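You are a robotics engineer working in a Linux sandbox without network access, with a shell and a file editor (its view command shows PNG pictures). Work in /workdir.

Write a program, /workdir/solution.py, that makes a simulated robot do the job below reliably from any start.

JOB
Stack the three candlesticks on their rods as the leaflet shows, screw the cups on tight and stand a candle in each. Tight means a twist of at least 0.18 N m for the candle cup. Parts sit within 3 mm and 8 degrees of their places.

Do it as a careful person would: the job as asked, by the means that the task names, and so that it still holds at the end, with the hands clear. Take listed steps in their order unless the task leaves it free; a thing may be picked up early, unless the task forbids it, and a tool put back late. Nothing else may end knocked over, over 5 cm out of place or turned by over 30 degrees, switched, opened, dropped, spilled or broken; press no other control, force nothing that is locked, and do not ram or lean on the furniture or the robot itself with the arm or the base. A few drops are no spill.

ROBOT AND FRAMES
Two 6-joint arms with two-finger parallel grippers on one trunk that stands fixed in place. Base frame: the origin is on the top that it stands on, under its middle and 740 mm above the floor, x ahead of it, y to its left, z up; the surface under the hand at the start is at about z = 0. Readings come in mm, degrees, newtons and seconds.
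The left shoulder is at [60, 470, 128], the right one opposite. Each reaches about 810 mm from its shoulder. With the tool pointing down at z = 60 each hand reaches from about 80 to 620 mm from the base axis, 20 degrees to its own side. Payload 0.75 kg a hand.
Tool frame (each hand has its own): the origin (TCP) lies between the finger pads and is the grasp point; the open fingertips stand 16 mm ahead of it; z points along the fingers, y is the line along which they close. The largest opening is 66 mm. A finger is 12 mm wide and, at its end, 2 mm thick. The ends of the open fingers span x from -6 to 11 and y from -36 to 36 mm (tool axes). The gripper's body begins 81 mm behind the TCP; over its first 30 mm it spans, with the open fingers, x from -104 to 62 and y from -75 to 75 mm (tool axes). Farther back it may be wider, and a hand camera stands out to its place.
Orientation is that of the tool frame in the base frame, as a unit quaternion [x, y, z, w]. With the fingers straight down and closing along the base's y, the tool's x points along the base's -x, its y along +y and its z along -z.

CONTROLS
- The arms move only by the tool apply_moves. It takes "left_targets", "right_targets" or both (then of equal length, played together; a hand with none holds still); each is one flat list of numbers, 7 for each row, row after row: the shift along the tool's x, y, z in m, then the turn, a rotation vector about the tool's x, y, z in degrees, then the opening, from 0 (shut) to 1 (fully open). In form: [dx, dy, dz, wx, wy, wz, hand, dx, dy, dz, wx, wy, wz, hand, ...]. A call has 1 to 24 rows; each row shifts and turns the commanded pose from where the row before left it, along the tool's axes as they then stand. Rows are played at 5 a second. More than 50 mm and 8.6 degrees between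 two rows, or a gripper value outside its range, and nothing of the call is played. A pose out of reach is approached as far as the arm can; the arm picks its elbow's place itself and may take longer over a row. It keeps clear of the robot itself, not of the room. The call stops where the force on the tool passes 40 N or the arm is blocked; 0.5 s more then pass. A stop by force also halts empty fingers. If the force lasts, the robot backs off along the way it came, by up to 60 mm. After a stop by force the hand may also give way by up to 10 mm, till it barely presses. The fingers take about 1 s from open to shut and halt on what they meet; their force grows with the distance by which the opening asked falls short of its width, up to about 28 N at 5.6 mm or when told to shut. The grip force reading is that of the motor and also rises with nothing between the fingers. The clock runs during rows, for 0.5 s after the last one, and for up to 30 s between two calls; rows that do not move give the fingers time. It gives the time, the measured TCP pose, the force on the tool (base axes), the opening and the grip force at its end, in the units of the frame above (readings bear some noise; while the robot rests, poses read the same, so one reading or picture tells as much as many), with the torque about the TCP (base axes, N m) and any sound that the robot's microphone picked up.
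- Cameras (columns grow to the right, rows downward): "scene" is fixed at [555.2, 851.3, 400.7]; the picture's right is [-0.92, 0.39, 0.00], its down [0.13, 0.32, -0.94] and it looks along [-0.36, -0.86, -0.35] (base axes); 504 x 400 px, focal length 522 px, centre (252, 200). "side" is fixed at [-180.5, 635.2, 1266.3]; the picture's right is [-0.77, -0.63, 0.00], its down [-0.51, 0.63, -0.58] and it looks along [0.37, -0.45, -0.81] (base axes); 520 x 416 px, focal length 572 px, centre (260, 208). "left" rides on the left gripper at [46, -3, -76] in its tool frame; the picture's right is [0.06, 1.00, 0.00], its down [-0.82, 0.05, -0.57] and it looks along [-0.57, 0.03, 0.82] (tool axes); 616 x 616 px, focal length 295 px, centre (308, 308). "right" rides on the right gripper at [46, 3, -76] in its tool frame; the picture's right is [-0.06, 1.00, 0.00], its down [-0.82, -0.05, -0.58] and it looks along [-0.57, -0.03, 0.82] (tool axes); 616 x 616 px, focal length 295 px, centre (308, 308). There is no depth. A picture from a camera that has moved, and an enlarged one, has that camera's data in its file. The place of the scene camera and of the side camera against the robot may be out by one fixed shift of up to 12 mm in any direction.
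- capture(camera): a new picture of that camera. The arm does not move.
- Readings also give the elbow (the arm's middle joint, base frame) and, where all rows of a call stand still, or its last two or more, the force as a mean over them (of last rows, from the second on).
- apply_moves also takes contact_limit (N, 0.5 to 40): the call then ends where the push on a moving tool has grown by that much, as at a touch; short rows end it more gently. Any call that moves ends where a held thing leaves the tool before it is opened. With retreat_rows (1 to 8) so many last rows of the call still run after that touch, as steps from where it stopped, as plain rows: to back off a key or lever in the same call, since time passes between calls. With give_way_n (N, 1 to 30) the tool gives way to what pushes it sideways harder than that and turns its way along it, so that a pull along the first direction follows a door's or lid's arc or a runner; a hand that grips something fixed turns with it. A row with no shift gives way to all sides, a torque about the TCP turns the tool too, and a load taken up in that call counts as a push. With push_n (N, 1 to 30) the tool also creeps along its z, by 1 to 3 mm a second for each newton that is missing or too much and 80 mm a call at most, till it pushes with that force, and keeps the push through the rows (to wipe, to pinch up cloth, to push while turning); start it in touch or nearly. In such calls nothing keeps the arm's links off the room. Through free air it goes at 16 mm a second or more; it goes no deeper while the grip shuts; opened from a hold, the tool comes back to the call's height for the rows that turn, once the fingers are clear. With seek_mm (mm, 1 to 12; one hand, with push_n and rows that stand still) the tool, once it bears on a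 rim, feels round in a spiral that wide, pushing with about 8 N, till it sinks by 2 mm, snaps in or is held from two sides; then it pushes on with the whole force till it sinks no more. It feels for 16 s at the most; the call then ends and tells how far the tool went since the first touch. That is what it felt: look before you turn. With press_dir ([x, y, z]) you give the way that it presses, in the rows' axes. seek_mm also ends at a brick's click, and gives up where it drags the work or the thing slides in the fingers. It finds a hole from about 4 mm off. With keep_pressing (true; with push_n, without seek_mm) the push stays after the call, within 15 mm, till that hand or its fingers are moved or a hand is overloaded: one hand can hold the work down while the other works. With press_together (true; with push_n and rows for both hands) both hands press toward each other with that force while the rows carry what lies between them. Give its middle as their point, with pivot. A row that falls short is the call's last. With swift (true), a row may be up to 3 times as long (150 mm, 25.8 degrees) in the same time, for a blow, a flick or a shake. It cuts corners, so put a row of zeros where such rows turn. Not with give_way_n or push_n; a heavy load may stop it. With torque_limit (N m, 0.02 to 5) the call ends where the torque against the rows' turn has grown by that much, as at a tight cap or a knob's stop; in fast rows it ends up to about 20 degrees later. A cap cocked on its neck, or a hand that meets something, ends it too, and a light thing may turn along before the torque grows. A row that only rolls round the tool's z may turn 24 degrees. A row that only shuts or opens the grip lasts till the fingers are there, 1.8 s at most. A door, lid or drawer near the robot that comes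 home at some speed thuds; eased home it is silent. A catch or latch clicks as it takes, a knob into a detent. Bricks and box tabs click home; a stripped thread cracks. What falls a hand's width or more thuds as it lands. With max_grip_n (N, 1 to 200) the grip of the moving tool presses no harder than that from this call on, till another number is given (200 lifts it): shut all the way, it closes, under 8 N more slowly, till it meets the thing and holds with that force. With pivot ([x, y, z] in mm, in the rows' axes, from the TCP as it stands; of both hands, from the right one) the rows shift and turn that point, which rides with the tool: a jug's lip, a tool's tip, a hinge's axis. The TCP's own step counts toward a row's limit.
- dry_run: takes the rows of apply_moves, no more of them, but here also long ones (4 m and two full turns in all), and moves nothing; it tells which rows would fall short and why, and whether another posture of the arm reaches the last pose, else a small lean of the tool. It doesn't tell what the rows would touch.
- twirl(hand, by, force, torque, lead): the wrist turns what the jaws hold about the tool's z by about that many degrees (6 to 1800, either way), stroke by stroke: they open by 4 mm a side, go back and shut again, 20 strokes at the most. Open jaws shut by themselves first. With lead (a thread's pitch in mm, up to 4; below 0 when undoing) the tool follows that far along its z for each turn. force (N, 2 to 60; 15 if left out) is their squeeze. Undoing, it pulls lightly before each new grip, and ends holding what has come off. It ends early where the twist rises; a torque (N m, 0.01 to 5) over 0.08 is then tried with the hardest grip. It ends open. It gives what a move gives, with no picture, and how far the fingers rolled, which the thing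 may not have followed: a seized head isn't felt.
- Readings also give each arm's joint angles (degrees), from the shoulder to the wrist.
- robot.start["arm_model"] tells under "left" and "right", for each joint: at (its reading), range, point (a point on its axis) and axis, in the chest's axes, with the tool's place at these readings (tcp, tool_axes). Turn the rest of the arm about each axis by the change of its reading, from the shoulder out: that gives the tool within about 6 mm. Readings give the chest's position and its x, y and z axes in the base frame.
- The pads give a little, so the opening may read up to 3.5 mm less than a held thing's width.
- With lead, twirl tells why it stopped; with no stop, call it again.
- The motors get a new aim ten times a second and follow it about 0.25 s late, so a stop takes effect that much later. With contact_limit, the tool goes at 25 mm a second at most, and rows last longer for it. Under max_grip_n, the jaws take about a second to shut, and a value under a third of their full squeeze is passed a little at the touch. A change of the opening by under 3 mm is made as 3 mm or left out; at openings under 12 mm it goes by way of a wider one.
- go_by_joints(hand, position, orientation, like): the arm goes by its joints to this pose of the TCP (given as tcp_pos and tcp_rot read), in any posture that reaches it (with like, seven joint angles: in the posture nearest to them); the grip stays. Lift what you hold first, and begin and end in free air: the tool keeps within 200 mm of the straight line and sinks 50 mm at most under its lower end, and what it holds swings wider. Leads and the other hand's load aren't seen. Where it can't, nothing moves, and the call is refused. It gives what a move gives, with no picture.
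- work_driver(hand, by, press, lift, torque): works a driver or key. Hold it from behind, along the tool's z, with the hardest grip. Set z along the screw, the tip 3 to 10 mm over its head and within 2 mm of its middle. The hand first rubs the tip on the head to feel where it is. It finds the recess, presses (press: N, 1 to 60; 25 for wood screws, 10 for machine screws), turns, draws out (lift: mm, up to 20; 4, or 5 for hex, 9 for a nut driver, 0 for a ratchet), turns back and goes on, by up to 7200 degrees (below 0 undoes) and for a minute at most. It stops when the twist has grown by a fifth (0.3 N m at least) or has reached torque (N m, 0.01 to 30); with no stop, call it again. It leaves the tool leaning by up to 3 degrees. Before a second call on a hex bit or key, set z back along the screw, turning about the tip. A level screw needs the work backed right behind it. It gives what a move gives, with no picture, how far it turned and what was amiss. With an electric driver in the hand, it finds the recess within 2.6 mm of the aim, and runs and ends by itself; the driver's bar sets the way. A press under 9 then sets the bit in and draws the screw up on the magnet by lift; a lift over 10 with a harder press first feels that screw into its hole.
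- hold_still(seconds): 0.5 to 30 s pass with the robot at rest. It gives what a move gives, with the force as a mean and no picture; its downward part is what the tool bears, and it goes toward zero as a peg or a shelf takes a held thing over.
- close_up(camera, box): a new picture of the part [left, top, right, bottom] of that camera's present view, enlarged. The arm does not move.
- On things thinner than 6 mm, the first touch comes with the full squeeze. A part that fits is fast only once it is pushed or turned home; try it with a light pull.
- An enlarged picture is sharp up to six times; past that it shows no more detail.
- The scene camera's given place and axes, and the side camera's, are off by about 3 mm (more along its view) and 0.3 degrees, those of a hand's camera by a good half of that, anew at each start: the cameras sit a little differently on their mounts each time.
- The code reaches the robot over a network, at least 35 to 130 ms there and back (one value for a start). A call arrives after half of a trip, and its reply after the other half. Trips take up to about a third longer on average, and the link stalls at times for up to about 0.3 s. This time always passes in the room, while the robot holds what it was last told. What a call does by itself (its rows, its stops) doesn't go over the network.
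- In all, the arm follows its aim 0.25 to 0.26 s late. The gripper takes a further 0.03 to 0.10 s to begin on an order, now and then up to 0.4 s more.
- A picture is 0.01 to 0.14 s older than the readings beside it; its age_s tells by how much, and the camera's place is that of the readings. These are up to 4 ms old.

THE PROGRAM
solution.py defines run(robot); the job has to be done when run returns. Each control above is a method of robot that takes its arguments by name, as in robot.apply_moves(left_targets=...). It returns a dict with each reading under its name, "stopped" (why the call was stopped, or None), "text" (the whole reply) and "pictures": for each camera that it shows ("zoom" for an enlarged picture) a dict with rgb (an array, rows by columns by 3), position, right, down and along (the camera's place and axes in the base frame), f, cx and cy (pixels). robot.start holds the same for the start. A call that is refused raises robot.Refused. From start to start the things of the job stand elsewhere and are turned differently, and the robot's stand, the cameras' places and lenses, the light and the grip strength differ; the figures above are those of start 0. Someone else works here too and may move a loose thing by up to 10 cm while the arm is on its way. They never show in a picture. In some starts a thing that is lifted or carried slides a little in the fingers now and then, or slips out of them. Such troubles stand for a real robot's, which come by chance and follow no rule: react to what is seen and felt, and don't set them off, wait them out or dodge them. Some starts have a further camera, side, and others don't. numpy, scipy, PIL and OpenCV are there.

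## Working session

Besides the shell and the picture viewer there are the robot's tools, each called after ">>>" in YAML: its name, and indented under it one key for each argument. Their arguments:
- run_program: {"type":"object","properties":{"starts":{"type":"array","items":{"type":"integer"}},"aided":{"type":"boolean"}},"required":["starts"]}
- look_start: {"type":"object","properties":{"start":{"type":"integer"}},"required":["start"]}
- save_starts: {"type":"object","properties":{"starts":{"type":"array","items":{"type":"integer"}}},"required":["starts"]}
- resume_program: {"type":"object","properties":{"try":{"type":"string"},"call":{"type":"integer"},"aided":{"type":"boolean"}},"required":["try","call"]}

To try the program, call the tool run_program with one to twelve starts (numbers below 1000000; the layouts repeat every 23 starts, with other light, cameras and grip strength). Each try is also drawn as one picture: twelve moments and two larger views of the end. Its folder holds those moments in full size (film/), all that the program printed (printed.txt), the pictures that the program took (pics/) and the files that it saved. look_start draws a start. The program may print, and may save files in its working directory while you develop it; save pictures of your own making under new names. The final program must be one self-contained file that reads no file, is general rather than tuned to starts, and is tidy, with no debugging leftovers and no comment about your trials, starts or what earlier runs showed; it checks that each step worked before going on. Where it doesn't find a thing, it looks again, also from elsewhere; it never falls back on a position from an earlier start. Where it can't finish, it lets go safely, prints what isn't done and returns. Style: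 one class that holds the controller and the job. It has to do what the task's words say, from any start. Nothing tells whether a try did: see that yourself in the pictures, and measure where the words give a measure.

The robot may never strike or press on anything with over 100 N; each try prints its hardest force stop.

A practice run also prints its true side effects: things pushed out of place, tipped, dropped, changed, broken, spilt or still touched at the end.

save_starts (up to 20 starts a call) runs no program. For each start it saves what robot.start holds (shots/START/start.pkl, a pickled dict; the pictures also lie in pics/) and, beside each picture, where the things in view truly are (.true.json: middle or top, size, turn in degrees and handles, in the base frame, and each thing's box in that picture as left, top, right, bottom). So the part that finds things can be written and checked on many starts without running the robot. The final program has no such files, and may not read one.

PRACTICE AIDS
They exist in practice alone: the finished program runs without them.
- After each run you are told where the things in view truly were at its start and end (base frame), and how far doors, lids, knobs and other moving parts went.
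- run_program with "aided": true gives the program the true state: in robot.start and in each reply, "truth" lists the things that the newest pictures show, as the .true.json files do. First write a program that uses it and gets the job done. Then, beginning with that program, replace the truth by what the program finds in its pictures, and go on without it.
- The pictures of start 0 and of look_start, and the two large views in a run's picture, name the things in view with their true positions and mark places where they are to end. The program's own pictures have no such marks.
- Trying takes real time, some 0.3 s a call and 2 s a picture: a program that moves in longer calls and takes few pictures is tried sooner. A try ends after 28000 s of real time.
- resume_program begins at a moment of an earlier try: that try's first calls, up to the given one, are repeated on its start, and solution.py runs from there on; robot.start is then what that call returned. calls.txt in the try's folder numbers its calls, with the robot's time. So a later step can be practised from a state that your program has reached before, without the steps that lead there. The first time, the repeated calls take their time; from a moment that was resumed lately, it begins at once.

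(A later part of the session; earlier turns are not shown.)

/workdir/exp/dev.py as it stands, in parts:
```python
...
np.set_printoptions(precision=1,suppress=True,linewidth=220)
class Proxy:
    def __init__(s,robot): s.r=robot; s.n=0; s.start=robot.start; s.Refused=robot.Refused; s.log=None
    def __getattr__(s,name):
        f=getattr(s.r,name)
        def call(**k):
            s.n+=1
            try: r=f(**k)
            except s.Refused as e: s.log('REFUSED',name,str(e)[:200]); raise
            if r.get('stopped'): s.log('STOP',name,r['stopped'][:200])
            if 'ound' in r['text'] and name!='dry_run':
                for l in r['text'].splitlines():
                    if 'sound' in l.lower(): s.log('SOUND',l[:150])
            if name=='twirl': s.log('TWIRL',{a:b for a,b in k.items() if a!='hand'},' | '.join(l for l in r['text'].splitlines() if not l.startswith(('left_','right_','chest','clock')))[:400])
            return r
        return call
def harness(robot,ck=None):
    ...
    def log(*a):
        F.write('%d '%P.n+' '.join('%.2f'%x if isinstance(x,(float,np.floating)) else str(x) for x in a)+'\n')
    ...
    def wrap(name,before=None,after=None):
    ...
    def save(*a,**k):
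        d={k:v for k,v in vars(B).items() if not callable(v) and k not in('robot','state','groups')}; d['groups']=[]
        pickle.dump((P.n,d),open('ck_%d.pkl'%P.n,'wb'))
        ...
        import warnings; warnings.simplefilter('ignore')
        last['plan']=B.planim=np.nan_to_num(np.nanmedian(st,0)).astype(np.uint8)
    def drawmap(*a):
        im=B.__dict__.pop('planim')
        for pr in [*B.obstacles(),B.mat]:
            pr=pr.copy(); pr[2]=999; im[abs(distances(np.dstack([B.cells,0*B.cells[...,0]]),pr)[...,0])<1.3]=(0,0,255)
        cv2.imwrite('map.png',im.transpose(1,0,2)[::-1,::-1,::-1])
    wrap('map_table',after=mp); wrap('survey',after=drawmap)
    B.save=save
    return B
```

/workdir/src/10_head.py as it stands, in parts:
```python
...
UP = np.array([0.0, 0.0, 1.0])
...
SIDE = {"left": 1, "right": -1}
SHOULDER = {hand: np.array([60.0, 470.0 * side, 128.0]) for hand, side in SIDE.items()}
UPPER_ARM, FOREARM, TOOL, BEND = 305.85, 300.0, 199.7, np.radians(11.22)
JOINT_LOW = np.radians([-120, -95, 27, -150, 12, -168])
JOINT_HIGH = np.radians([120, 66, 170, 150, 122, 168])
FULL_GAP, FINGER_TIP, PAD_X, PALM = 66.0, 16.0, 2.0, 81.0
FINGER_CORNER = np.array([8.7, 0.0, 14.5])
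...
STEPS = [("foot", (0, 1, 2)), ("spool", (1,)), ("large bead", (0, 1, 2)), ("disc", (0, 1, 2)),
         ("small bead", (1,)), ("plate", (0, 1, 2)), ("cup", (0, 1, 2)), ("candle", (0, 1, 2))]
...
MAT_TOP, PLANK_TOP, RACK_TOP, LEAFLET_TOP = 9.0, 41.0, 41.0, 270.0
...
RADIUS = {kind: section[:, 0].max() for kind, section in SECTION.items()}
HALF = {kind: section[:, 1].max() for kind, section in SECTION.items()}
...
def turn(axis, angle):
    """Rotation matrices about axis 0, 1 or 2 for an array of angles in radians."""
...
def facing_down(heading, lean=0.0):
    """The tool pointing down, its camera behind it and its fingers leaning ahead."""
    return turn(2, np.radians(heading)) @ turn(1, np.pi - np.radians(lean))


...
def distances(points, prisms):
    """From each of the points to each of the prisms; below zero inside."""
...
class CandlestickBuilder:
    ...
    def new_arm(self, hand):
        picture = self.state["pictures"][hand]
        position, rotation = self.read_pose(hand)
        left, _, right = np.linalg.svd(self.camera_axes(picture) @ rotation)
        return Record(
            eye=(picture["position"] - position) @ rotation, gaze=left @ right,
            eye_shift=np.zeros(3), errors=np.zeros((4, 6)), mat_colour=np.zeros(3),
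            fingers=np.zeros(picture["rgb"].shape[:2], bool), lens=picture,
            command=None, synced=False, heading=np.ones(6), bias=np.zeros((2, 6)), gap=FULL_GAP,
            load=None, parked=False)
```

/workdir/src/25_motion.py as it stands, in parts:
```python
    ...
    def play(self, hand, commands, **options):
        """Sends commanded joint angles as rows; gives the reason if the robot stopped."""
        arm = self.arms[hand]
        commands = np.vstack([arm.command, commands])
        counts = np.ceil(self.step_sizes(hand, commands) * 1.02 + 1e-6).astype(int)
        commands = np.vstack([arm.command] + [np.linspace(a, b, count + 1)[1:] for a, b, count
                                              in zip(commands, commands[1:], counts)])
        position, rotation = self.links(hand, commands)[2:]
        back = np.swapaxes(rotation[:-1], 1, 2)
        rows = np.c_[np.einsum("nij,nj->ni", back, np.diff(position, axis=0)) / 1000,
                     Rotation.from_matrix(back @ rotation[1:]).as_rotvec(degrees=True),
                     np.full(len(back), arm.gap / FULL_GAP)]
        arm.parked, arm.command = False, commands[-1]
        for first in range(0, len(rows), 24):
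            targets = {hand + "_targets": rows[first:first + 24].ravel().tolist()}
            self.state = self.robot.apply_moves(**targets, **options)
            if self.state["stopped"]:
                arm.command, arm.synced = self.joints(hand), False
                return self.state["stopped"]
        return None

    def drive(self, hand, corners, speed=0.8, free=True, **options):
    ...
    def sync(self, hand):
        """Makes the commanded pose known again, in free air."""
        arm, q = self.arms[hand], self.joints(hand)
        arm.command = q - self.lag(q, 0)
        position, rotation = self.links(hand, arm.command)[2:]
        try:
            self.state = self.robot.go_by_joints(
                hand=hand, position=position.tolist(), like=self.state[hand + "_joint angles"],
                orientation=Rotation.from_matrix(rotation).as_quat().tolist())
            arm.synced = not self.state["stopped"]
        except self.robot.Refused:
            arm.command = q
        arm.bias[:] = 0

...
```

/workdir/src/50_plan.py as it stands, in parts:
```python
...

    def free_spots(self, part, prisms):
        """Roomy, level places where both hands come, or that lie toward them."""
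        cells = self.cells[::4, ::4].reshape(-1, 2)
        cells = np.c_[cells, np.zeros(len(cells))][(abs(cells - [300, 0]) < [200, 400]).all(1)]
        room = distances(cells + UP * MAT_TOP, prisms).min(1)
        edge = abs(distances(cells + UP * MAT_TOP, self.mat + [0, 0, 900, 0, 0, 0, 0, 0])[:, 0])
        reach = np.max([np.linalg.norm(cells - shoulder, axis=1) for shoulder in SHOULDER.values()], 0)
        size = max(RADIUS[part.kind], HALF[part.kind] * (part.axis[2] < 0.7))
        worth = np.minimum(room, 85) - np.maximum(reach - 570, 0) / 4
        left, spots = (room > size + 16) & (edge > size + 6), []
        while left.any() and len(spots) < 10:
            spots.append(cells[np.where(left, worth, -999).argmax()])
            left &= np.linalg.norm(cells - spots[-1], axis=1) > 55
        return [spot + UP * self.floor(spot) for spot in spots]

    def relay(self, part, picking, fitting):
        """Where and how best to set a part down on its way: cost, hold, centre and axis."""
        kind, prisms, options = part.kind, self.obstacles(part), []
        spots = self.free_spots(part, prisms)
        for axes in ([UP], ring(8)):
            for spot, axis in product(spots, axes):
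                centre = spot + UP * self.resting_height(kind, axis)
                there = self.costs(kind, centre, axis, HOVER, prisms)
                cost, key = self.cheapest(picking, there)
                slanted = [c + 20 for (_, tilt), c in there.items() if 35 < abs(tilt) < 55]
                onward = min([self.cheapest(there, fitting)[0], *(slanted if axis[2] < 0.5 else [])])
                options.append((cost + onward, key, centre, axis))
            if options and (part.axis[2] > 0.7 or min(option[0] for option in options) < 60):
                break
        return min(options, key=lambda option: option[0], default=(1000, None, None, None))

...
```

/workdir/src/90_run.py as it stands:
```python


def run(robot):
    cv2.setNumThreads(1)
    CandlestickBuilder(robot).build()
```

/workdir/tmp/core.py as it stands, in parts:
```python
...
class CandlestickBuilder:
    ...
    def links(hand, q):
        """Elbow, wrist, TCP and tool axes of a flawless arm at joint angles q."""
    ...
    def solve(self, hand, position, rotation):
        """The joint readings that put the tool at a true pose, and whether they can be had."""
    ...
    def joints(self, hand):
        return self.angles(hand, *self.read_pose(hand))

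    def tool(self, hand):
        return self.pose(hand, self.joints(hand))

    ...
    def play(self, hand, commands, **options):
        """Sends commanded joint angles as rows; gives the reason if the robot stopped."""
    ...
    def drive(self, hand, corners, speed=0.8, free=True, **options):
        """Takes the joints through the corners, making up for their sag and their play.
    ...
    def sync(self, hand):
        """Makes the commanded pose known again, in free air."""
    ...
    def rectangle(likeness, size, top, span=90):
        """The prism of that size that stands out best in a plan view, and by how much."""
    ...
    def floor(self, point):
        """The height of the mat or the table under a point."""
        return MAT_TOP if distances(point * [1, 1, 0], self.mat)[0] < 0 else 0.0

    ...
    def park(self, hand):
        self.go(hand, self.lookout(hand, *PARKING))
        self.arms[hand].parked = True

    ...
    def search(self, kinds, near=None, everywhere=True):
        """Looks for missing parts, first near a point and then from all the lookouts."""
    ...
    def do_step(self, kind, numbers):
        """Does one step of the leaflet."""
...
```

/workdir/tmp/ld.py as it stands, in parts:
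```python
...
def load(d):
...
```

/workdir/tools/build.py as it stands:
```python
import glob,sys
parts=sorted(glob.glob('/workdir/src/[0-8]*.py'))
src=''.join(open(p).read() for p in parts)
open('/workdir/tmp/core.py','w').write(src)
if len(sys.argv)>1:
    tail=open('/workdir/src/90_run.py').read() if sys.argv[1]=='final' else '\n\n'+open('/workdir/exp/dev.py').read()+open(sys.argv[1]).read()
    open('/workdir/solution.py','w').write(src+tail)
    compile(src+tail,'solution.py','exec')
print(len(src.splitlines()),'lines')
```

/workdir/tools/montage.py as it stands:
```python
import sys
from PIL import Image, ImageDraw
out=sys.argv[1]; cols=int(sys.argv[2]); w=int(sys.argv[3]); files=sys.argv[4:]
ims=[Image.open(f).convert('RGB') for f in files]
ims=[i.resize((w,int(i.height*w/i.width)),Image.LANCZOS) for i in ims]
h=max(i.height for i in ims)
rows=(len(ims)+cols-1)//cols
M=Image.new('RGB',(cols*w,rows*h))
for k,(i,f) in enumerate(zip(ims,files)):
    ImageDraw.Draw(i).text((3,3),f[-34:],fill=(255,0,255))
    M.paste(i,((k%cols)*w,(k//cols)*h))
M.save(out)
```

```bash
cd /workdir; cat > exp/e3.py <<'E'
import re
def run(robot):
    B=harness(robot); h='right'
    for k in SIDE: B.sync(k); B.park(k)
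    out=[]; t=time.time()
    def test(poses):
        p0,R0=B.links(h,B.arms[h].command)[2:]; rows=[]
        for p,R in poses:
            rows+=[*(R0.T@(p-p0)/1000),*Rotation.from_matrix(R0.T@R).as_rotvec(degrees=True),1.0]; p0,R0=p,R
        r=robot.dry_run(right_targets=[float(x) for x in rows]); return r['text']
    for z in (20,120,250):
      for yaw,lean in ((0,0),(60,0),(60,20),(150,0),(-30,0)):
        line=[]
        for y in (-300,-200,-130,-60,0,60):
            R=facing_down(yaw,lean); xs=np.linspace(290,60,22)
            txt=test([(np.array([300,-300,250.]),R),(np.array([290,y-30,z+0.]),R)]+[(np.array([x,y,z+0.]),R) for x in xs])
            m=re.search(r'row (\d+): ([^;]*)',txt); out.append((z,yaw,lean,y,txt))
            line.append('%s:%s'%(int(xs[max(int(m[1])-3,0)]),m[2][-6:]) if m else '-')
        B.log(z,yaw,lean,line)
    B.log(time.time()-t); B.log(out[3][-1])
    pickle.dump(out,open('out.pkl','wb'))
E
python3 tools/build.py exp/e3.py
```

```text
1523 lines
```

>>> run_program:
  starts: [0]

```text
start 0: the program ran to its end; ended at 18 s after 94 calls; force stops 0; side effects: none; picture: runs/013_start0/film.png
truly, at the start (base frame, mm): candlestick plank middle [315.0, -65.0, 97.0], turned -90.0 degrees; bell foot middle [413.0, -530.0, 18.0], turned -44.0 degrees; large bead middle [238.0, -302.0, 25.0], turned 130.0 degrees; turned disc middle [165.0, -74.0, 13.0], turned 90.0 degrees; drip plate middle [304.0, -509.0, 14.0], turned 77.0 degrees; dinner candle middle [309.0, -407.0, 52.0], turned 34.0 degrees; bell foot middle [395.0, 390.0, 20.0], turned -93.0 degrees; turned spool middle [377.0, -256.0, 26.0], turned -154.0 degrees; large bead middle [476.0, -10.0, 25.0], turned 37.0 degrees; turned disc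 middle [473.0, 149.0, 15.0], turned -55.0 degrees; small bead middle [483.0, 232.0, 20.0], turned 134.0 degrees; drip plate middle [326.0, 306.0, 14.0], turned 39.0 degrees; dinner candle middle [508.0, -341.0, 52.0], turned -71.0 degrees; bell foot middle [226.0, 31.0, 21.0], turned -3.0 degrees; large bead middle [493.0, 74.0, 25.0], turned -100.0 degrees; turned disc middle [243.0, 363.0, 15.0], turned 11.0 degrees
truly, at the end (base frame, mm): candlestick plank middle [315.0, -65.0, 97.0], turned -90.0 degrees; bell foot middle [413.0, -530.0, 18.0], turned -44.0 degrees; large bead middle [238.0, -302.0, 25.0], turned 130.0 degrees; turned disc middle [165.0, -74.0, 13.0], turned 90.0 degrees; drip plate middle [304.0, -509.0, 14.0], turned 77.0 degrees; dinner candle middle [309.0, -407.0, 52.0], turned 34.0 degrees; bell foot middle [395.0, 390.0, 20.0], turned -93.0 degrees; turned spool middle [377.0, -256.0, 26.0], turned -154.0 degrees; large bead middle [476.0, -10.0, 25.0], turned 37.0 degrees; turned disc middle [473.0, 149.0, 15.0], turned -55.0 degrees; small bead middle [483.0, 232.0, 20.0], turned 134.0 degrees; drip plate middle [326.0, 306.0, 14.0], turned 39.0 degrees; dinner candle middle [508.0, -341.0, 52.0], turned -71.0 degrees; bell foot middle [226.0, 31.0, 21.0], turned -3.0 degrees; large bead middle [493.0, 74.0, 25.0], turned -100.0 degrees; turned disc middle [243.0, 363.0, 15.0], turned 11.0 degrees
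```

```bash
cd /workdir; cut -c1-600 runs/013_start0/log.txt; python3 tools/montage.py tmp/m.png 2 600 start0/pics/000_scene.png runs/013_start0/pics/000_side.png
```

```text
4 20 0 0 ['92:s body', '114:s body', '136:s body', '147:s body', '158:s body', '180:s body']
4 20 60 0 ['92:s body', '114:s body', '136:s body', '147:s body', '158:s body', '180:s body']
4 20 60 20 ['158:s body', '136:s body', '147:s body', '169:s body', '180:s body', '191:s body']
4 20 150 0 ['92:s body', '114:s body', '125:s body', '147:s body', '158:s body', '180:s body']
4 20 -30 0 ['92:s body', '114:s body', '136:s body', '147:s body', '158:s body', '180:s body']
4 120 0 0 ['92:s body', '114:s body', '136:s body', '147:s body', '158:s body', '180:s body']
4 120 60 0 ['92:s body', '114:s body', '125:s body', '147:s body', '158:s body', '290:etched']
4 120 60 20 ['114:s body', '136:s body', '147:s body', '169:s body', '180:s body', '191:s body']
4 120 150 0 ['92:s body', '114:s body', '125:s body', '147:s body', '158:s body', '180:s body']
4 120 -30 0 ['92:s body', '114:s body', '136:s body', '147:s body', '158:s body', '180:s body']
4 250 0 0 ['92:s body', '114:s body', '136:s body', '147:s body', '290:etched', '290:etched']
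4 250 60 0 ['92:s body', '114:s body', '136:s body', '147:s body', '290:ulder)', '290:etched']
4 250 60 20 ['114:s body', '136:s body', '147:s body', '169:s body', '180:s body', '191:s body']
4 250 150 0 ['92:s body', '114:s body', '125:s body', '147:s body', '290:etched', '290:etched']
4 250 -30 0 ['92:s body', '114:s body', '125:s body', '147:s body', '290:etched', '290:etched']
4 42.64
4 right hand would fall short: row 16, 17, 18, 19, 20, 21, 22, 23, 24 (row 16: the arm would meet the robot's body; short by 9.0 mm and 0.0 degrees; no clear posture reaches the last pose from here)
```

View /workdir/tmp/m.png

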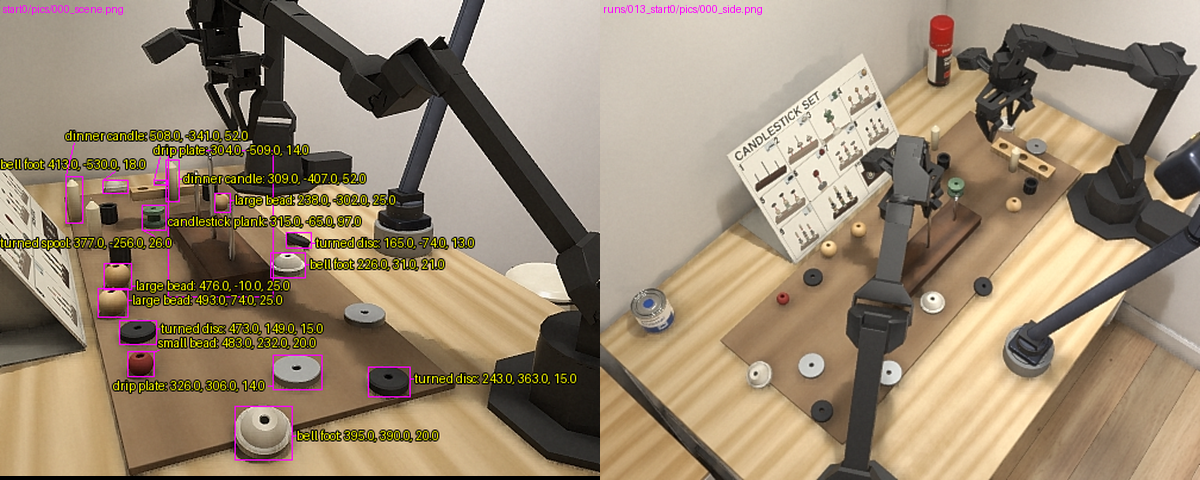

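```bash
cd /workdir; cat > exp/e3.py <<'E'
import re
def run(robot):
    B=harness(robot)
    for k in SIDE: B.sync(k); B.park(k)
    def test(h,poses):
        p0,R0=B.links(h,B.arms[h].command)[2:]; rows=[]
        for p,R in poses:
            rows+=[*(R0.T@(p-p0)/1000),*Rotation.from_matrix(R0.T@R).as_rotvec(degrees=True),1.0]; p0,R0=p,R
        txt=robot.dry_run(**{h+'_targets':[float(x) for x in rows]})['text']
        m=re.search(r'row (\d+): ([^;]*)',txt)
        return (int(m[1])-1,m[2][-8:]) if m else None
    for h in SIDE:
        for r in (170,300,500):
            for sg in (1,-1):
                a=np.linspace(0,115,24)*sg
                x=test(h,[(SHOULDER[h]*[1,1,0]+turn(2,np.radians(t))@[r,0,100],facing_down(t)) for t in a]); B.log(h,r,sg,x and (a[x[0]],x[1]))
    for h in ('right',):
      for w in (0,60):
        for z in (15,60):
            line=[]
            for yaw,lean in ((0,0),(90,0),(180,0),(0,20),(180,15),(90,30),(0,-15),(0,50)):
                rs=np.linspace(330,100,22); R=facing_down(w+yaw-(1 if yaw==180 else 0)*15,lean); at=lambda r,z:SHOULDER[h]*[1,1,0]+turn(2,np.radians(w))@[r,0,z]
                x=test(h,[(at(330,200),facing_down(w)),(at(330,100),R)]+[(at(r,z),R) for r in rs])
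                line.append('%d/%d:'%(yaw,lean)+('%d %s'%(rs[max(x[0]-2,0)],x[1]) if x else '-'))
                if x and x[0]>2:
                    pass
            B.log(h,w,z,line)
E
python3 tools/build.py exp/e3.py
```

```text
1523 lines
```

>>> run_program:
  starts: [0]

```text
start 0: the program ran to its end; ended at 13 s after 48 calls; force stops 0; side effects: none; picture: runs/014_start0/film.png
truly, at the start (base frame, mm): candlestick plank middle [315.0, -65.0, 97.0], turned -90.0 degrees; bell foot middle [413.0, -530.0, 18.0], turned -44.0 degrees; large bead middle [238.0, -302.0, 25.0], turned 130.0 degrees; turned disc middle [165.0, -74.0, 13.0], turned 90.0 degrees; drip plate middle [304.0, -509.0, 14.0], turned 77.0 degrees; dinner candle middle [309.0, -407.0, 52.0], turned 34.0 degrees; bell foot middle [395.0, 390.0, 20.0], turned -93.0 degrees; turned spool middle [377.0, -256.0, 26.0], turned -154.0 degrees; large bead middle [476.0, -10.0, 25.0], turned 37.0 degrees; turned disc middle [473.0, 149.0, 15.0], turned -55.0 degrees; small bead middle [483.0, 232.0, 20.0], turned 134.0 degrees; drip plate middle [326.0, 306.0, 14.0], turned 39.0 degrees; dinner candle middle [508.0, -341.0, 52.0], turned -71.0 degrees; bell foot middle [226.0, 31.0, 21.0], turned -3.0 degrees; large bead middle [493.0, 74.0, 25.0], turned -100.0 degrees; turned disc middle [243.0, 363.0, 15.0], turned 11.0 degrees
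truly, at the end (base frame, mm): candlestick plank middle [315.0, -65.0, 97.0], turned -90.0 degrees; bell foot middle [413.0, -530.0, 18.0], turned -44.0 degrees; large bead middle [238.0, -302.0, 25.0], turned 130.0 degrees; turned disc middle [165.0, -74.0, 13.0], turned 90.0 degrees; drip plate middle [304.0, -509.0, 14.0], turned 77.0 degrees; dinner candle middle [309.0, -407.0, 52.0], turned 34.0 degrees; bell foot middle [395.0, 390.0, 20.0], turned -93.0 degrees; turned spool middle [377.0, -256.0, 26.0], turned -154.0 degrees; large bead middle [476.0, -10.0, 25.0], turned 37.0 degrees; turned disc middle [473.0, 149.0, 15.0], turned -55.0 degrees; small bead middle [483.0, 232.0, 20.0], turned 134.0 degrees; drip plate middle [326.0, 306.0, 14.0], turned 39.0 degrees; dinner candle middle [508.0, -341.0, 52.0], turned -71.0 degrees; bell foot middle [226.0, 31.0, 21.0], turned -3.0 degrees; large bead middle [493.0, 74.0, 25.0], turned -100.0 degrees; turned disc middle [243.0, 363.0, 15.0], turned 11.0 degrees
```

```bash
cd /workdir; cut -c1-600 runs/014_start0/log.txt
```

```text
4 left 170 1 (np.float64(70.0), "t's body")
4 left 170 -1 (np.float64(-80.0), "t's body")
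4 left 300 1 (np.float64(70.0), "t's body")
4 left 300 -1 (np.float64(-80.0), "t's body")
4 left 500 1 (np.float64(70.0), "t's body")
4 left 500 -1 (np.float64(-80.0), "t's body")
4 right 170 1 (np.float64(80.0), "t's body")
4 right 170 -1 (np.float64(-70.0), "t's body")
4 right 300 1 (np.float64(80.0), "t's body")
4 right 300 -1 (np.float64(-70.0), "t's body")
4 right 500 1 (np.float64(80.0), "t's body")
4 right 500 -1 (np.float64(-70.0), "t's body")
4 right 0 15 ["0/0:154 t's body", "90/0:165 t's body", "180/0:154 t's body", "0/20:187 t's body", "180/15:121 t's body", "90/30:176 t's body", "0/-15:110 t's body", '0/50:209 houlder)']
4 right 0 60 ["0/0:121 t's body", "90/0:154 t's body", "180/0:132 t's body", "0/20:132 t's body", "180/15:121 t's body", "90/30:165 t's body", "0/-15:110 t's body", "0/50:198 t's body"]
4 right 60 15 ["0/0:132 t's body", "90/0:165 t's body", "180/0:154 t's body", "0/20:187 t's body", "180/15:121 t's body", "90/30:176 t's body", "0/-15:110 t's body", '0/50:209 houlder)']
4 right 60 60 ["0/0:121 t's body", "90/0:154 t's body", "180/0:132 t's body", "0/20:132 t's body", "180/15:121 t's body", "90/30:165 t's body", "0/-15:121 t's body", "0/50:209 t's body"]
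```

```bash
cd /workdir; python3 - <<'E'
s=open('src/10_head.py').read()
s=s.replace('''JOINT_LOW = np.radians([-120, -95, 27, -150, 12, -168])
JOINT_HIGH = np.radians([120, 66, 170, 150, 122, 168])
''','''WAIST = {"left": (-75, 63), "right": (-63, 75)}
LOW = {hand: np.radians([low, -95, 27, -150, 12, -166]) for hand, (low, _) in WAIST.items()}
HIGH = {hand: np.radians([high, 66, 170, 150, 122, 166]) for hand, (_, high) in WAIST.items()}
''')
open('src/10_head.py','w').write(s)
import glob
for f in glob.glob('src/[2-8]*.py'):
    s=open(f).read(); s=s.replace('JOINT_LOW','LOW[hand]').replace('JOINT_HIGH','HIGH[hand]'); open(f,'w').write(s)
s=open('src/25_motion.py').read()
s=s.replace('''            if self.state["stopped"]:
                arm.command, arm.synced = self.joints(hand), False
                return self.state["stopped"]
        return None
''','''            if self.state["stopped"] or "out of reach" in self.state["text"]:
                arm.command = self.joints(hand)
                return self.state["stopped"] or "out of reach"
        return None
''')
s=s.replace('''            arm.synced = not self.state["stopped"]
''','')
open('src/25_motion.py','w').write(s)
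s=open('src/10_head.py').read()
s=s.replace("command=None, synced=False, ","command=None, ")
open('src/10_head.py','w').write(s)
s=open('src/50_plan.py').read()
a=s.index("    def free_spots"); b=s.index("    def relay")
s=s[:a]+'''    def free_spots(self, part, prisms):
        """Roomy, level places within easy reach of both hands, or else of one."""
        cells = self.cells[::4, ::4].reshape(-1, 2)
        cells = np.c_[cells, np.zeros(len(cells))][(abs(cells - [310, 0]) < [200, 420]).all(1)]
        room = distances(cells, prisms).min(1)
        edge = abs(distances(cells, self.mat + [0, 0, 900, 0, 0, 0, 0, 0])[:, 0])
        beyond = []
        for hand, side in SIDE.items():
            x, y, _ = (cells - SHOULDER[hand]).T
            beyond.append(np.maximum.reduce([np.hypot(x, y) - 570, -side * y * 0.33 - x, 0 * x]))
        size = max(RADIUS[part.kind], HALF[part.kind] * (part.axis[2] < 0.7))
        left, spots = (room > size + 16) & (edge > size + 5), []
        for shares in [(1, 1)] * 6 + [(1, 0.1), (0.1, 1)] * 3:
            worth = np.where(left, np.minimum(room, 85) - np.dot(shares, beyond), -np.inf)
            if left.any():
                spots.append(cells[worth.argmax()])
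                left &= np.linalg.norm(cells - spots[-1], axis=1) > 40
        return [spot + UP * self.floor(spot) for spot in spots]

'''+s[b:]
open('src/50_plan.py','w').write(s)
s=open('exp/dev.py').read()
s=s.replace("""            if r.get('stopped'):""","""            if 'out of reach' in r['text']: s.log('SHORT',[l for l in r['text'].splitlines() if 'out of reach' in l][0][40:200])
            if r.get('stopped'):""")
s=s.replace("    B.save=save","""    def ln(r,h,p,R=None,*a,**k):
        if VERBOSE: log('     line miss',B.tool(h)[0]-p,'q',(np.degrees(B.joints(h)-B.solve(h,p,R)[0]).round(2).tolist()) if R is not None else '',B.arms[h].heading.astype(int),'F',np.array(B.state[h+'_force']))
    wrap('line',after=ln)
    B.save=save""").replace("class Proxy:","VERBOSE=0\nclass Proxy:")
open('exp/dev.py','w').write(s)
E
cat > exp/e3.py <<'E'
VERBOSE=1
def run(robot):
    B=harness(robot,'/workdir/runs/011_start0/ck_282.pkl')
    for r in B.rods: r.top=PLANK_TOP
    B.plank[2]=41
    try:
        for kind,nums in STEPS[:6]: B.do_step(kind,nums)
    except Exception as e: B.log(traceback.format_exc()); print(repr(e))
    B.save()
E
export OMP_NUM_THREADS=1; python3 tools/build.py exp/e3.py;  python3 tmp/p3.py | grep -v "^[{T]"
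```

```text
1527 lines
    cup [ 247. -372.   27.] ax1.0 -> [316.  40. 130.]: 1000.0 None relay 8.6 ('right', -40) [450.  60.  25.] [0. 0. 1.]
1.8107741739999996
    disc [179. 414.  15.] ax1.0 -> [316.  86. 130.]: 19.2 ('left', 20)
    cup [ 282. -318.   26.] ax1.0 -> [316.  86. 130.]: 1000.0 None relay 11.2 ('right', 30) [450.  60.  25.] [0. 0. 1.]
1.7703265880000014
    cup [472. -45.  27.] ax1.0 -> [ 314. -164.  130.]: 1000.0 None relay 6.4 ('right', 20) [450. -90.  25.] [0. 0. 1.]
    candle [ 119. -338.    7.] ax0.0 -> [314.  36. 130.]: 1000.0 None relay 51.1 ('right', 90) [450. -80.  20.] [0. 1. 0.]
3.4909879670000024
    cup [417.  18.  27.] ax1.0 -> [311. -11. 185.]: 1000.0 None relay 10.2 ('right', 30) [450. -90.  25.] [0. 0. 1.]
1.723819257999999
```

>>> resume_program:
  try: "011_start0"
  call: 282

```text
start 0: the program ran to its end; ended at 742 s after 294 calls; force stops 0; side effects: none; picture: runs/015_start0/film.png
truly, at the start (base frame, mm): candlestick plank middle [315.0, -65.0, 97.0], turned -90.0 degrees; bell foot middle [413.0, -530.0, 18.0], turned -44.0 degrees; large bead middle [238.0, -302.0, 25.0], turned 130.0 degrees; turned disc middle [165.0, -74.0, 13.0], turned 90.0 degrees; drip plate middle [304.0, -509.0, 14.0], turned 77.0 degrees; dinner candle middle [309.0, -407.0, 52.0], turned 34.0 degrees; bell foot middle [395.0, 390.0, 20.0], turned -93.0 degrees; turned spool middle [377.0, -256.0, 26.0], turned -154.0 degrees; large bead middle [476.0, -10.0, 25.0], turned 37.0 degrees; turned disc middle [473.0, 149.0, 15.0], turned -55.0 degrees; small bead middle [483.0, 232.0, 20.0], turned 134.0 degrees; drip plate middle [326.0, 306.0, 14.0], turned 39.0 degrees; dinner candle middle [508.0, -341.0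, 52.0], turned -71.0 degrees; bell foot middle [226.0, 31.0, 21.0], turned -3.0 degrees; large bead middle [493.0, 74.0, 25.0], turned -100.0 degrees; turned disc middle [243.0, 363.0, 15.0], turned 11.0 degrees
truly, at the end (base frame, mm): candlestick plank middle [315.0, -65.0, 97.0], turned -90.0 degrees; bell foot middle [315.0, -64.0, 53.0], turned 58.0 degrees; large bead middle [315.0, -65.0, 115.0], turned 95.0 degrees; turned disc middle [316.0, -165.0, 103.0], turned -18.0 degrees; drip plate middle [304.0, -509.0, 14.0], turned 77.0 degrees; dinner candle middle [309.0, -407.0, 52.0], turned 34.0 degrees; bell foot middle [315.0, 35.0, 53.0], turned 148.0 degrees; turned spool middle [315.0, -65.0, 82.0], turned 166.0 degrees; large bead middle [315.0, -165.0, 81.0], turned 18.0 degrees; turned disc middle [315.0, -64.0, 137.0], turned -44.0 degrees; small bead middle [449.0, 326.0, 20.0], turned 137.0 degrees; drip plate middle [326.0, 306.0, 14.0], turned 39.0 degrees; dinner candle middle [508.0, -341.0, 52.0], turned -71.0 degrees; bell foot middle [315.0, -165.0, 53.0], turned -137.0 degrees; large bead middle [314.0, 35.0, 81.0], turned -124.0 degrees; turned disc middle [315.0, 35.0, 103.0], turned -17.0 degrees
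RuntimeError('a small bead was not where it had been')
```

```bash
cd /workdir; L=runs/015_start0/log.txt; grep -v "line miss" $L | cut -c1-130 | grep "lined\|lower\|load\|SOUND\|STOP\|SHORT\|search\|adopt\|REJ\|MOVE" | awk '{printf "%s%s", ($2=="MOVE"?"\n":" |"), $0}' | sed 's/  */ /g' | cut -c1-330; echo; sed -n '1,42p' $L | cut -c1-150
```

```text
282 MOVE foot t=294 real=0 cpu=0 |290 load [-1.6 0.1 6.8] t 10.0 y -0.6 |292 load [-1.6 -0. 6.8] t 10.2 y 0.3 |299 lined [317.7 -60.9 196.8] off [-0. 0.5 5.3] |308 lower 94.07 sunk 91.68 off [ -0.1 -0.1 -91.7] F [2. 1.8 4.9]
311 MOVE foot t=339 real=77 cpu=1 |320 load [1.8 0. 6.8] t 8.9 y -0.8 |322 load [ 1.9 -0. 6.8] t 9.2 y -0.8 |327 lined [315.5 39.5 141.9] off [-0.1 -0.1 2.9] |335 lower 88.40 sunk 87.15 off [ 0.3 0.3 -87.2] F [ 1.4 -1. 5. ]
338 MOVE foot t=383 real=140 cpu=2 |348 load [ 0.5 -0.3 4.1] t -0.3 y 0.1 |351 load [ 0.5 -0.3 4.1] t -0.3 y 0.3 |358 lined [ 319.7 -160.6 141.7] off [0.1 0.8 3.7] |366 lower 88.24 sunk 87.33 off [ -0.1 -0.5 -87.3] F [0.4 0.7 6.1]
369 MOVE spool t=438 real=202 cpu=3 |377 load [ 5.5 -0.1 19.8] t 10.3 y -0.3 |379 load [ 5.6 -0.1 19.9] t 10.4 y -0.2 |384 lined [317.6 -61. 201.8] off [ 0.4 -0.1 2.8] |394 lower 112.48 sunk 111.46 off [ -0.3 -0.1 -111.5] F [0.9 1.8 5.4]
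397 MOVE large bead t=480 real=264 cpu=3 |406 load [ 3.4 -0.1 4.5] t 10.3 y 1.2 |408 load [ 3.6 -0.1 4.5] t 10.5 y 1.3 |415 lined [317.6 -61. 200.8] off [1. 1.2 5. ] |423 lower 85.28 sunk 83.43 off [ -0.1 -0. -83.4] F [1. 1.6 5.6]
426 MOVE large bead t=522 real=325 cpu=4 |435 load [ 2.5 -0.3 3.8] t 19.5 y 0.2 |437 load [ 2.5 -0.3 3.8] t 19.6 y 0.1 |443 lined [ 320. -160.8 145.7] off [-0.1 0.2 3.2] |450 lower 64.24 sunk 63.27 off [ 0.1 0.6 -63.3] F [-0.5 0.6 5.4]
453 MOVE large bead t=560 real=377 cpu=4 |463 load [-0.1 0. 4.8] t 20.2 y 0.1 |465 load [0. 0. 4.7] t 20.2 y 0.1 |472 lined [315.2 40.3 145.9] off [ 0.1 -0.1 2.4] |479 lower 64.40 sunk 63.73 off [ -0.1 0.4 -63.7] F [ 0.3 -1.2 5.2]
482 MOVE disc t=604 real=454 cpu=5 |490 load [ 0.2 0. 13.2] t 9.7 y -0.5 |492 load [ 0.3 -0. 13.2] t 9.7 y -0.5 |499 lined [315.4 39.6 135.9] off [-0.9 0.8 1.1] |504 lower 32.40 sunk 29.10 off [ 0.8 0. -29.1] F [ 0.4 -1.1 5.8]
507 MOVE disc t=640 real=507 cpu=5 |515 load [ 3.9 0.1 12. ] t 20.5 y -0.3 |517 load [ 3.9 0.1 12.2] t 20.5 y -0.2 |521 lined [318.5 -60.8 190.8] off [0.1 0.3 3.2] |523 lower 53.28 sunk 0.68 off [ 0.1 0.7 -0.7] F [ 8.5 -19. 10.6] |526 load [ 3.9 0.1 12.2] t 20.5 y -0.2 |533 lined [318.3 -60.9 190.8] off [-0.2 2.1 -2.1] |537 lowe
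540 MOVE disc t=684 real=583 cpu=6 |551 load [ 1.5 -0. 13.9] t 30.5 y -0.2 |553 load [ 1.6 -0. 13.8] t 30.6 y -0.2 |560 lined [ 320.3 -161.2 135.7] off [-1.2 -0.5 3.1] |565 lower 32.24 sunk 30.70 off [ 0.5 0.2 -30.7] F [-0.2 0.6 6.5]
568 MOVE small bead t=732 real=647 cpu=7 |571 inspect small bead REJECTED sc 0.05 col 0.01 at [475.8 232. 14.8] d [-4.4 -7.9 -4.7] tilt 11.6 |572 inspect small bead REJECTED sc 0.05 col 0.01 at [474.6 259. 11.4] d [-5.6 19.1 -8.1] tilt 87.5 |572 search ['small bead'] [480.2 239.9 19.4] |576 adopt small bead [445.1 332.8 19.3] [0

282 MOVE foot t=294 real=0 cpu=0
282 pick right foot [ 424.7 -525.6   16.8] [-0.  -0.2  1. ] tilt 10
284   inspect foot OK sc 0.41 col 0.83 at [ 425.3 -525.5   18.5] d [0.7 0.1 1.7] tilt 12.9
285      line miss [-0.5  0.4  0.4] q [0.08, -0.19, 0.16, -0.08, -0.08, -0.04] [ 1  1  1  1 -1 -1] F [ 1.5 -1.   6.4]
286      line miss [ 0.1 -0.2  0.2] q [-0.11, 0.1, -0.2, 0.16, 0.32, -0.49] [ 1  1  1  1 -1 -1] F [ 0.2 -0.7  5.4]
287      line miss [-0.1  0.4 -0.2] q [0.06, -0.08, 0.18, 0.05, -0.26, 0.25] [ 1  1  1 -1 -1  1] F [ 1.4 -0.4  5.6]
289      line miss [ 1.8 -1.2 -1. ] q [-0.08, 0.6, -0.62, -0.13, 0.34, 0.24] [-1 -1 -1 -1  1  1] F [ 0.9  1.2 -8.8]
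290   inspect foot OK sc 0.37 col 0.75 at [ 423.2 -532.4   67.1] d [ 1.6 -1.4  0. ] tilt 13.2
290   load [-1.6  0.1  6.8] t 10.0 y -0.6
290   gap 50.80
292   inspect foot OK sc 0.38 col 0.53 at [332.9 -33.5 208. ] d [0.1 0.  0.2] tilt 0.8
292   load [-1.6 -0.   6.8] t 10.2 y 0.3
293   inspect rod OK sc 0.54 col 1.00 at [317.5 -61.3 186.1] d [-0.3 -0.7  1.3] tilt 0.0
294      line miss [-0.4 -0.4  0.2] q [0.04, -0.13, 0.17, -0.07, -0.05, 0.03] [-1 -1  1  1 -1 -1] F [ 9.6 16.7  5.5]
295      line miss [ 1.3 -0.   0.1] q [-0.15, 0.1, -0.16, 0.04, -0.01, 0.05] [-1  1  1  1 -1 -1] F [0.6 1.9 5.1]
296      line miss [ 0.2 -0.7 -1.4] q [-0.13, -0.02, 0.29, 0.16, -0.14, -0.32] [ 1 -1  1 -1 -1 -1] F [11.8 16.1  4.2]
297      line miss [-0.5 -0.4 -0.1] q [0.11, 0.0, -0.01, -0.22, 0.18, -0.24] [ 1 -1 -1 -1  1  1] F [ 1.1  0.7 -5.9]
298      line miss [-0.3  0.4  1.3] q [-0.06, -0.01, -0.23, 0.28, 0.17, 0.25] [-1 -1 -1  1 -1  1] F [ 1.3  2.7 -4.9]
299      line miss [-0.1  0.5  2.3] q [0.07, -0.31, 0.09, -0.08, -0.31, 0.24] [ 1 -1  1 -1 -1 -1] F [ 7.3 12.3  2.2]
299   settle miss [-0.1  0.5  2.3]
299   lined [317.7 -60.9 196.8] off [-0.   0.5  5.3]
300      line miss [-0.6 -0.4  0.7] q [0.04, -0.28, 0.31, -0.02, -0.2, -0.07] [-1  1  1  1 -1 -1] F [0.4 4.2 6.1]
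301      line miss [-0.4 -0.4  1.8] q [0.03, -0.25, 0.06, -0.03, 0.01, 0.07] [-1  1  1  1 -1  1] F [2.5 2.8 4.3]
302      line miss [-0.6 -0.3  2.2] q [0.0, -0.31, 0.06, 0.1, 0.0, -0.34] [-1  1  1  1 -1 -1] F [1.5 4.1 5.8]
303      line miss [-0.4 -0.3  3.5] q [-0.01, -0.48, 0.12, 0.06, -0.14, 0.11] [-1  1  1 -1 -1  1] F [2.1 3.2 5.9]
304      line miss [-0.3 -0.1  3.5] q [-0.0, -0.32, -0.17, 0.05, 0.22, -0.33] [-1  1  1 -1 -1 -1] F [0.6 3.  6.2]
305      line miss [-0.3  0.2  2.5] q [0.03, -0.02, -0.47, 0.04, 0.59, 0.14] [-1  1  1 -1 -1  1] F [0.2 0.4 4. ]
306      line miss [-0.4 -0.   3. ] q [0.02, -0.11, -0.43, 0.03, 0.62, -0.31] [-1  1  1 -1 -1 -1] F [0.3 2.2 5.8]
307      line miss [0.3 0.1 2.4] q [-0.04, -0.13, -0.27, 0.03, 0.33, 0.02] [-1  1  1 -1 -1  1] F [0.  2.1 4.7]
308      line miss [-0.1 -0.1  2.4] q [-0.02, -0.12, -0.29, 0.06, 0.44, 0.22] [-1  1  1 -1 -1  1] F [2.  1.8 4.9]
308   lower 94.07 sunk 91.68 off [ -0.1  -0.1 -91.7] F [2.  1.8 4.9]
310      line miss [ 1.3 -0.5  1.3] q [-0.13, 0.13, -0.45, -0.06, 0.37, -0.27] [-1  1 -1 -1  1  1] F [ -8.  -12.3  -6.7]
311   inspect foot OK sc 0.36 col 0.75 at [317.8 -59.7  53.4] d [0.1 1.2 0.4] tilt 0.6
311 MOVE foot t=339 real=77 cpu=1
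311 pick left foot [389.3 397.1  19.7] [-0.   0.3  0.9] tilt 10
314   inspect foot OK sc 0.40 col 0.84 at [388.1 398.1  18.7] d [-1.2  1.  -1. ] tilt 18.4
315      line miss [ 0.9 -0.6  0.2] q [-0.04, 0.04, -0.07, -0.13, -0.15, 0.65] [-1  1  1  1 -1  1] F [0.4 1.1 5.7]
316      line miss [ 0.3 -0.5  0.5] q [-0.11, -0.04, -0.07, 0.08, 0.04, 0.15] [-1  1  1 -1 -1  1] F [1.2 0.7 5.8]
317      line miss [-1.1  1.5  0.3] q [0.26, -0.2, 0.21, -0.07, 0.11, -0.17] [ 1  1  1 -1 -1  1] F [-2.5 -0.6  2.5]
319      line miss [ 1.9  1.1 -0. ] q [0.2, 0.2, -0.22, 0.04, -0.14, -0.1] [ 1 -1 -1  1  1 -1] F [ 1.2 -0.2 -8.6]
320   inspect foot OK sc 0.40 col 0.68 at [381.4 404.4  67.2] d [-0.2  0.8 -0.6] tilt 17.0
320   load [1.8 0.  6.8] t 8.9 y -0.8
```

```bash
cd /workdir
cat > exp/e3.py <<'E'
def run(robot):
    B=harness(robot); out=[]
    for k in SIDE: B.sync(k); B.park(k)
    h='right'; q0=B.solve(h,np.array([440,-150,150.]),facing_down(35,15))[0]
    B.drive(h,[q0]); c0=B.arms[h].command.copy(); amp=np.radians([.5,1.6,1.1,.6,.7,.7])
    seq=np.r_[np.linspace(0,1,9)[1:],np.linspace(1,-1,21)[1:],np.linspace(-1,1,21)[1:],np.linspace(1,-1,6)[1:],np.linspace(-1,1,6)[1:],[-1,1,0,0,0,-.2,-.4]]
    for s in seq:
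        B.play(h,[c0+amp*s]*2); out.append((s,np.degrees(amp*s),np.degrees(B.joints(h)-q0),B.state[h+'_force']))
    pickle.dump(out,open('out.pkl','wb'))
E
python3 tools/build.py exp/e3.py
```

```text
1527 lines
```

>>> run_program:
  starts: [0]

```text
start 0: the program ran to its end; ended at 78 s after 70 calls; force stops 0; side effects: none; picture: runs/016_start0/film.png
truly, at the start (base frame, mm): candlestick plank middle [315.0, -65.0, 97.0], turned -90.0 degrees; bell foot middle [413.0, -530.0, 18.0], turned -44.0 degrees; large bead middle [238.0, -302.0, 25.0], turned 130.0 degrees; turned disc middle [165.0, -74.0, 13.0], turned 90.0 degrees; drip plate middle [304.0, -509.0, 14.0], turned 77.0 degrees; dinner candle middle [309.0, -407.0, 52.0], turned 34.0 degrees; bell foot middle [395.0, 390.0, 20.0], turned -93.0 degrees; turned spool middle [377.0, -256.0, 26.0], turned -154.0 degrees; large bead middle [476.0, -10.0, 25.0], turned 37.0 degrees; turned disc middle [473.0, 149.0, 15.0], turned -55.0 degrees; small bead middle [483.0, 232.0, 20.0], turned 134.0 degrees; drip plate middle [326.0, 306.0, 14.0], turned 39.0 degrees; dinner candle middle [508.0, -341.0, 52.0], turned -71.0 degrees; bell foot middle [226.0, 31.0, 21.0], turned -3.0 degrees; large bead middle [493.0, 74.0, 25.0], turned -100.0 degrees; turned disc middle [243.0, 363.0, 15.0], turned 11.0 degrees
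truly, at the end (base frame, mm): candlestick plank middle [315.0, -65.0, 97.0], turned -90.0 degrees; bell foot middle [413.0, -530.0, 18.0], turned -44.0 degrees; large bead middle [238.0, -302.0, 25.0], turned 130.0 degrees; turned disc middle [165.0, -74.0, 13.0], turned 90.0 degrees; drip plate middle [304.0, -509.0, 14.0], turned 77.0 degrees; dinner candle middle [309.0, -407.0, 52.0], turned 34.0 degrees; bell foot middle [395.0, 390.0, 20.0], turned -93.0 degrees; turned spool middle [377.0, -256.0, 26.0], turned -154.0 degrees; large bead middle [476.0, -10.0, 25.0], turned 37.0 degrees; turned disc middle [473.0, 149.0, 15.0], turned -55.0 degrees; small bead middle [483.0, 232.0, 20.0], turned 134.0 degrees; drip plate middle [326.0, 306.0, 14.0], turned 39.0 degrees; dinner candle middle [508.0, -341.0, 52.0], turned -71.0 degrees; bell foot middle [226.0, 31.0, 21.0], turned -3.0 degrees; large bead middle [493.0, 74.0, 25.0], turned -100.0 degrees; turned disc middle [243.0, 363.0, 15.0], turned 11.0 degrees
```

```bash
cd /workdir; cat > tmp/p4.py <<'E'
import pickle,cv2,numpy as np
o=pickle.load(open('runs/016_start0/out.pkl','rb')); C=np.array([x[1] for x in o]); Q=np.array([x[2] for x in o]); ims=[]
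for j in range(6):
    im=np.full((400,400,3),255,np.uint8); a=np.abs(C[:,j]).max()*1.1; P=np.c_[200+C[:,j]/a*200,200-(Q[:,j]-Q[:,j].mean())/a*200].astype(int)
    for i in range(len(P)):
        col=(200,0,0) if i<48 else (0,0,220) if i<58 else (0,160,0)
        cv2.circle(im,tuple(P[i]),3,col,-1)
        if i: cv2.line(im,tuple(P[i-1]),tuple(P[i]),col,1)
    cv2.putText(im,'j%d +-%.2f'%(j,a),(5,15),0,.5,(0,0,0)); cv2.rectangle(im,(0,0),(399,399),(0,0,0)); ims.append(im)
cv2.imwrite('tmp/m.png',np.vstack([np.hstack(ims[:3]),np.hstack(ims[3:])]))
E
python3 tmp/p4.py
```

```text
(no output)
```

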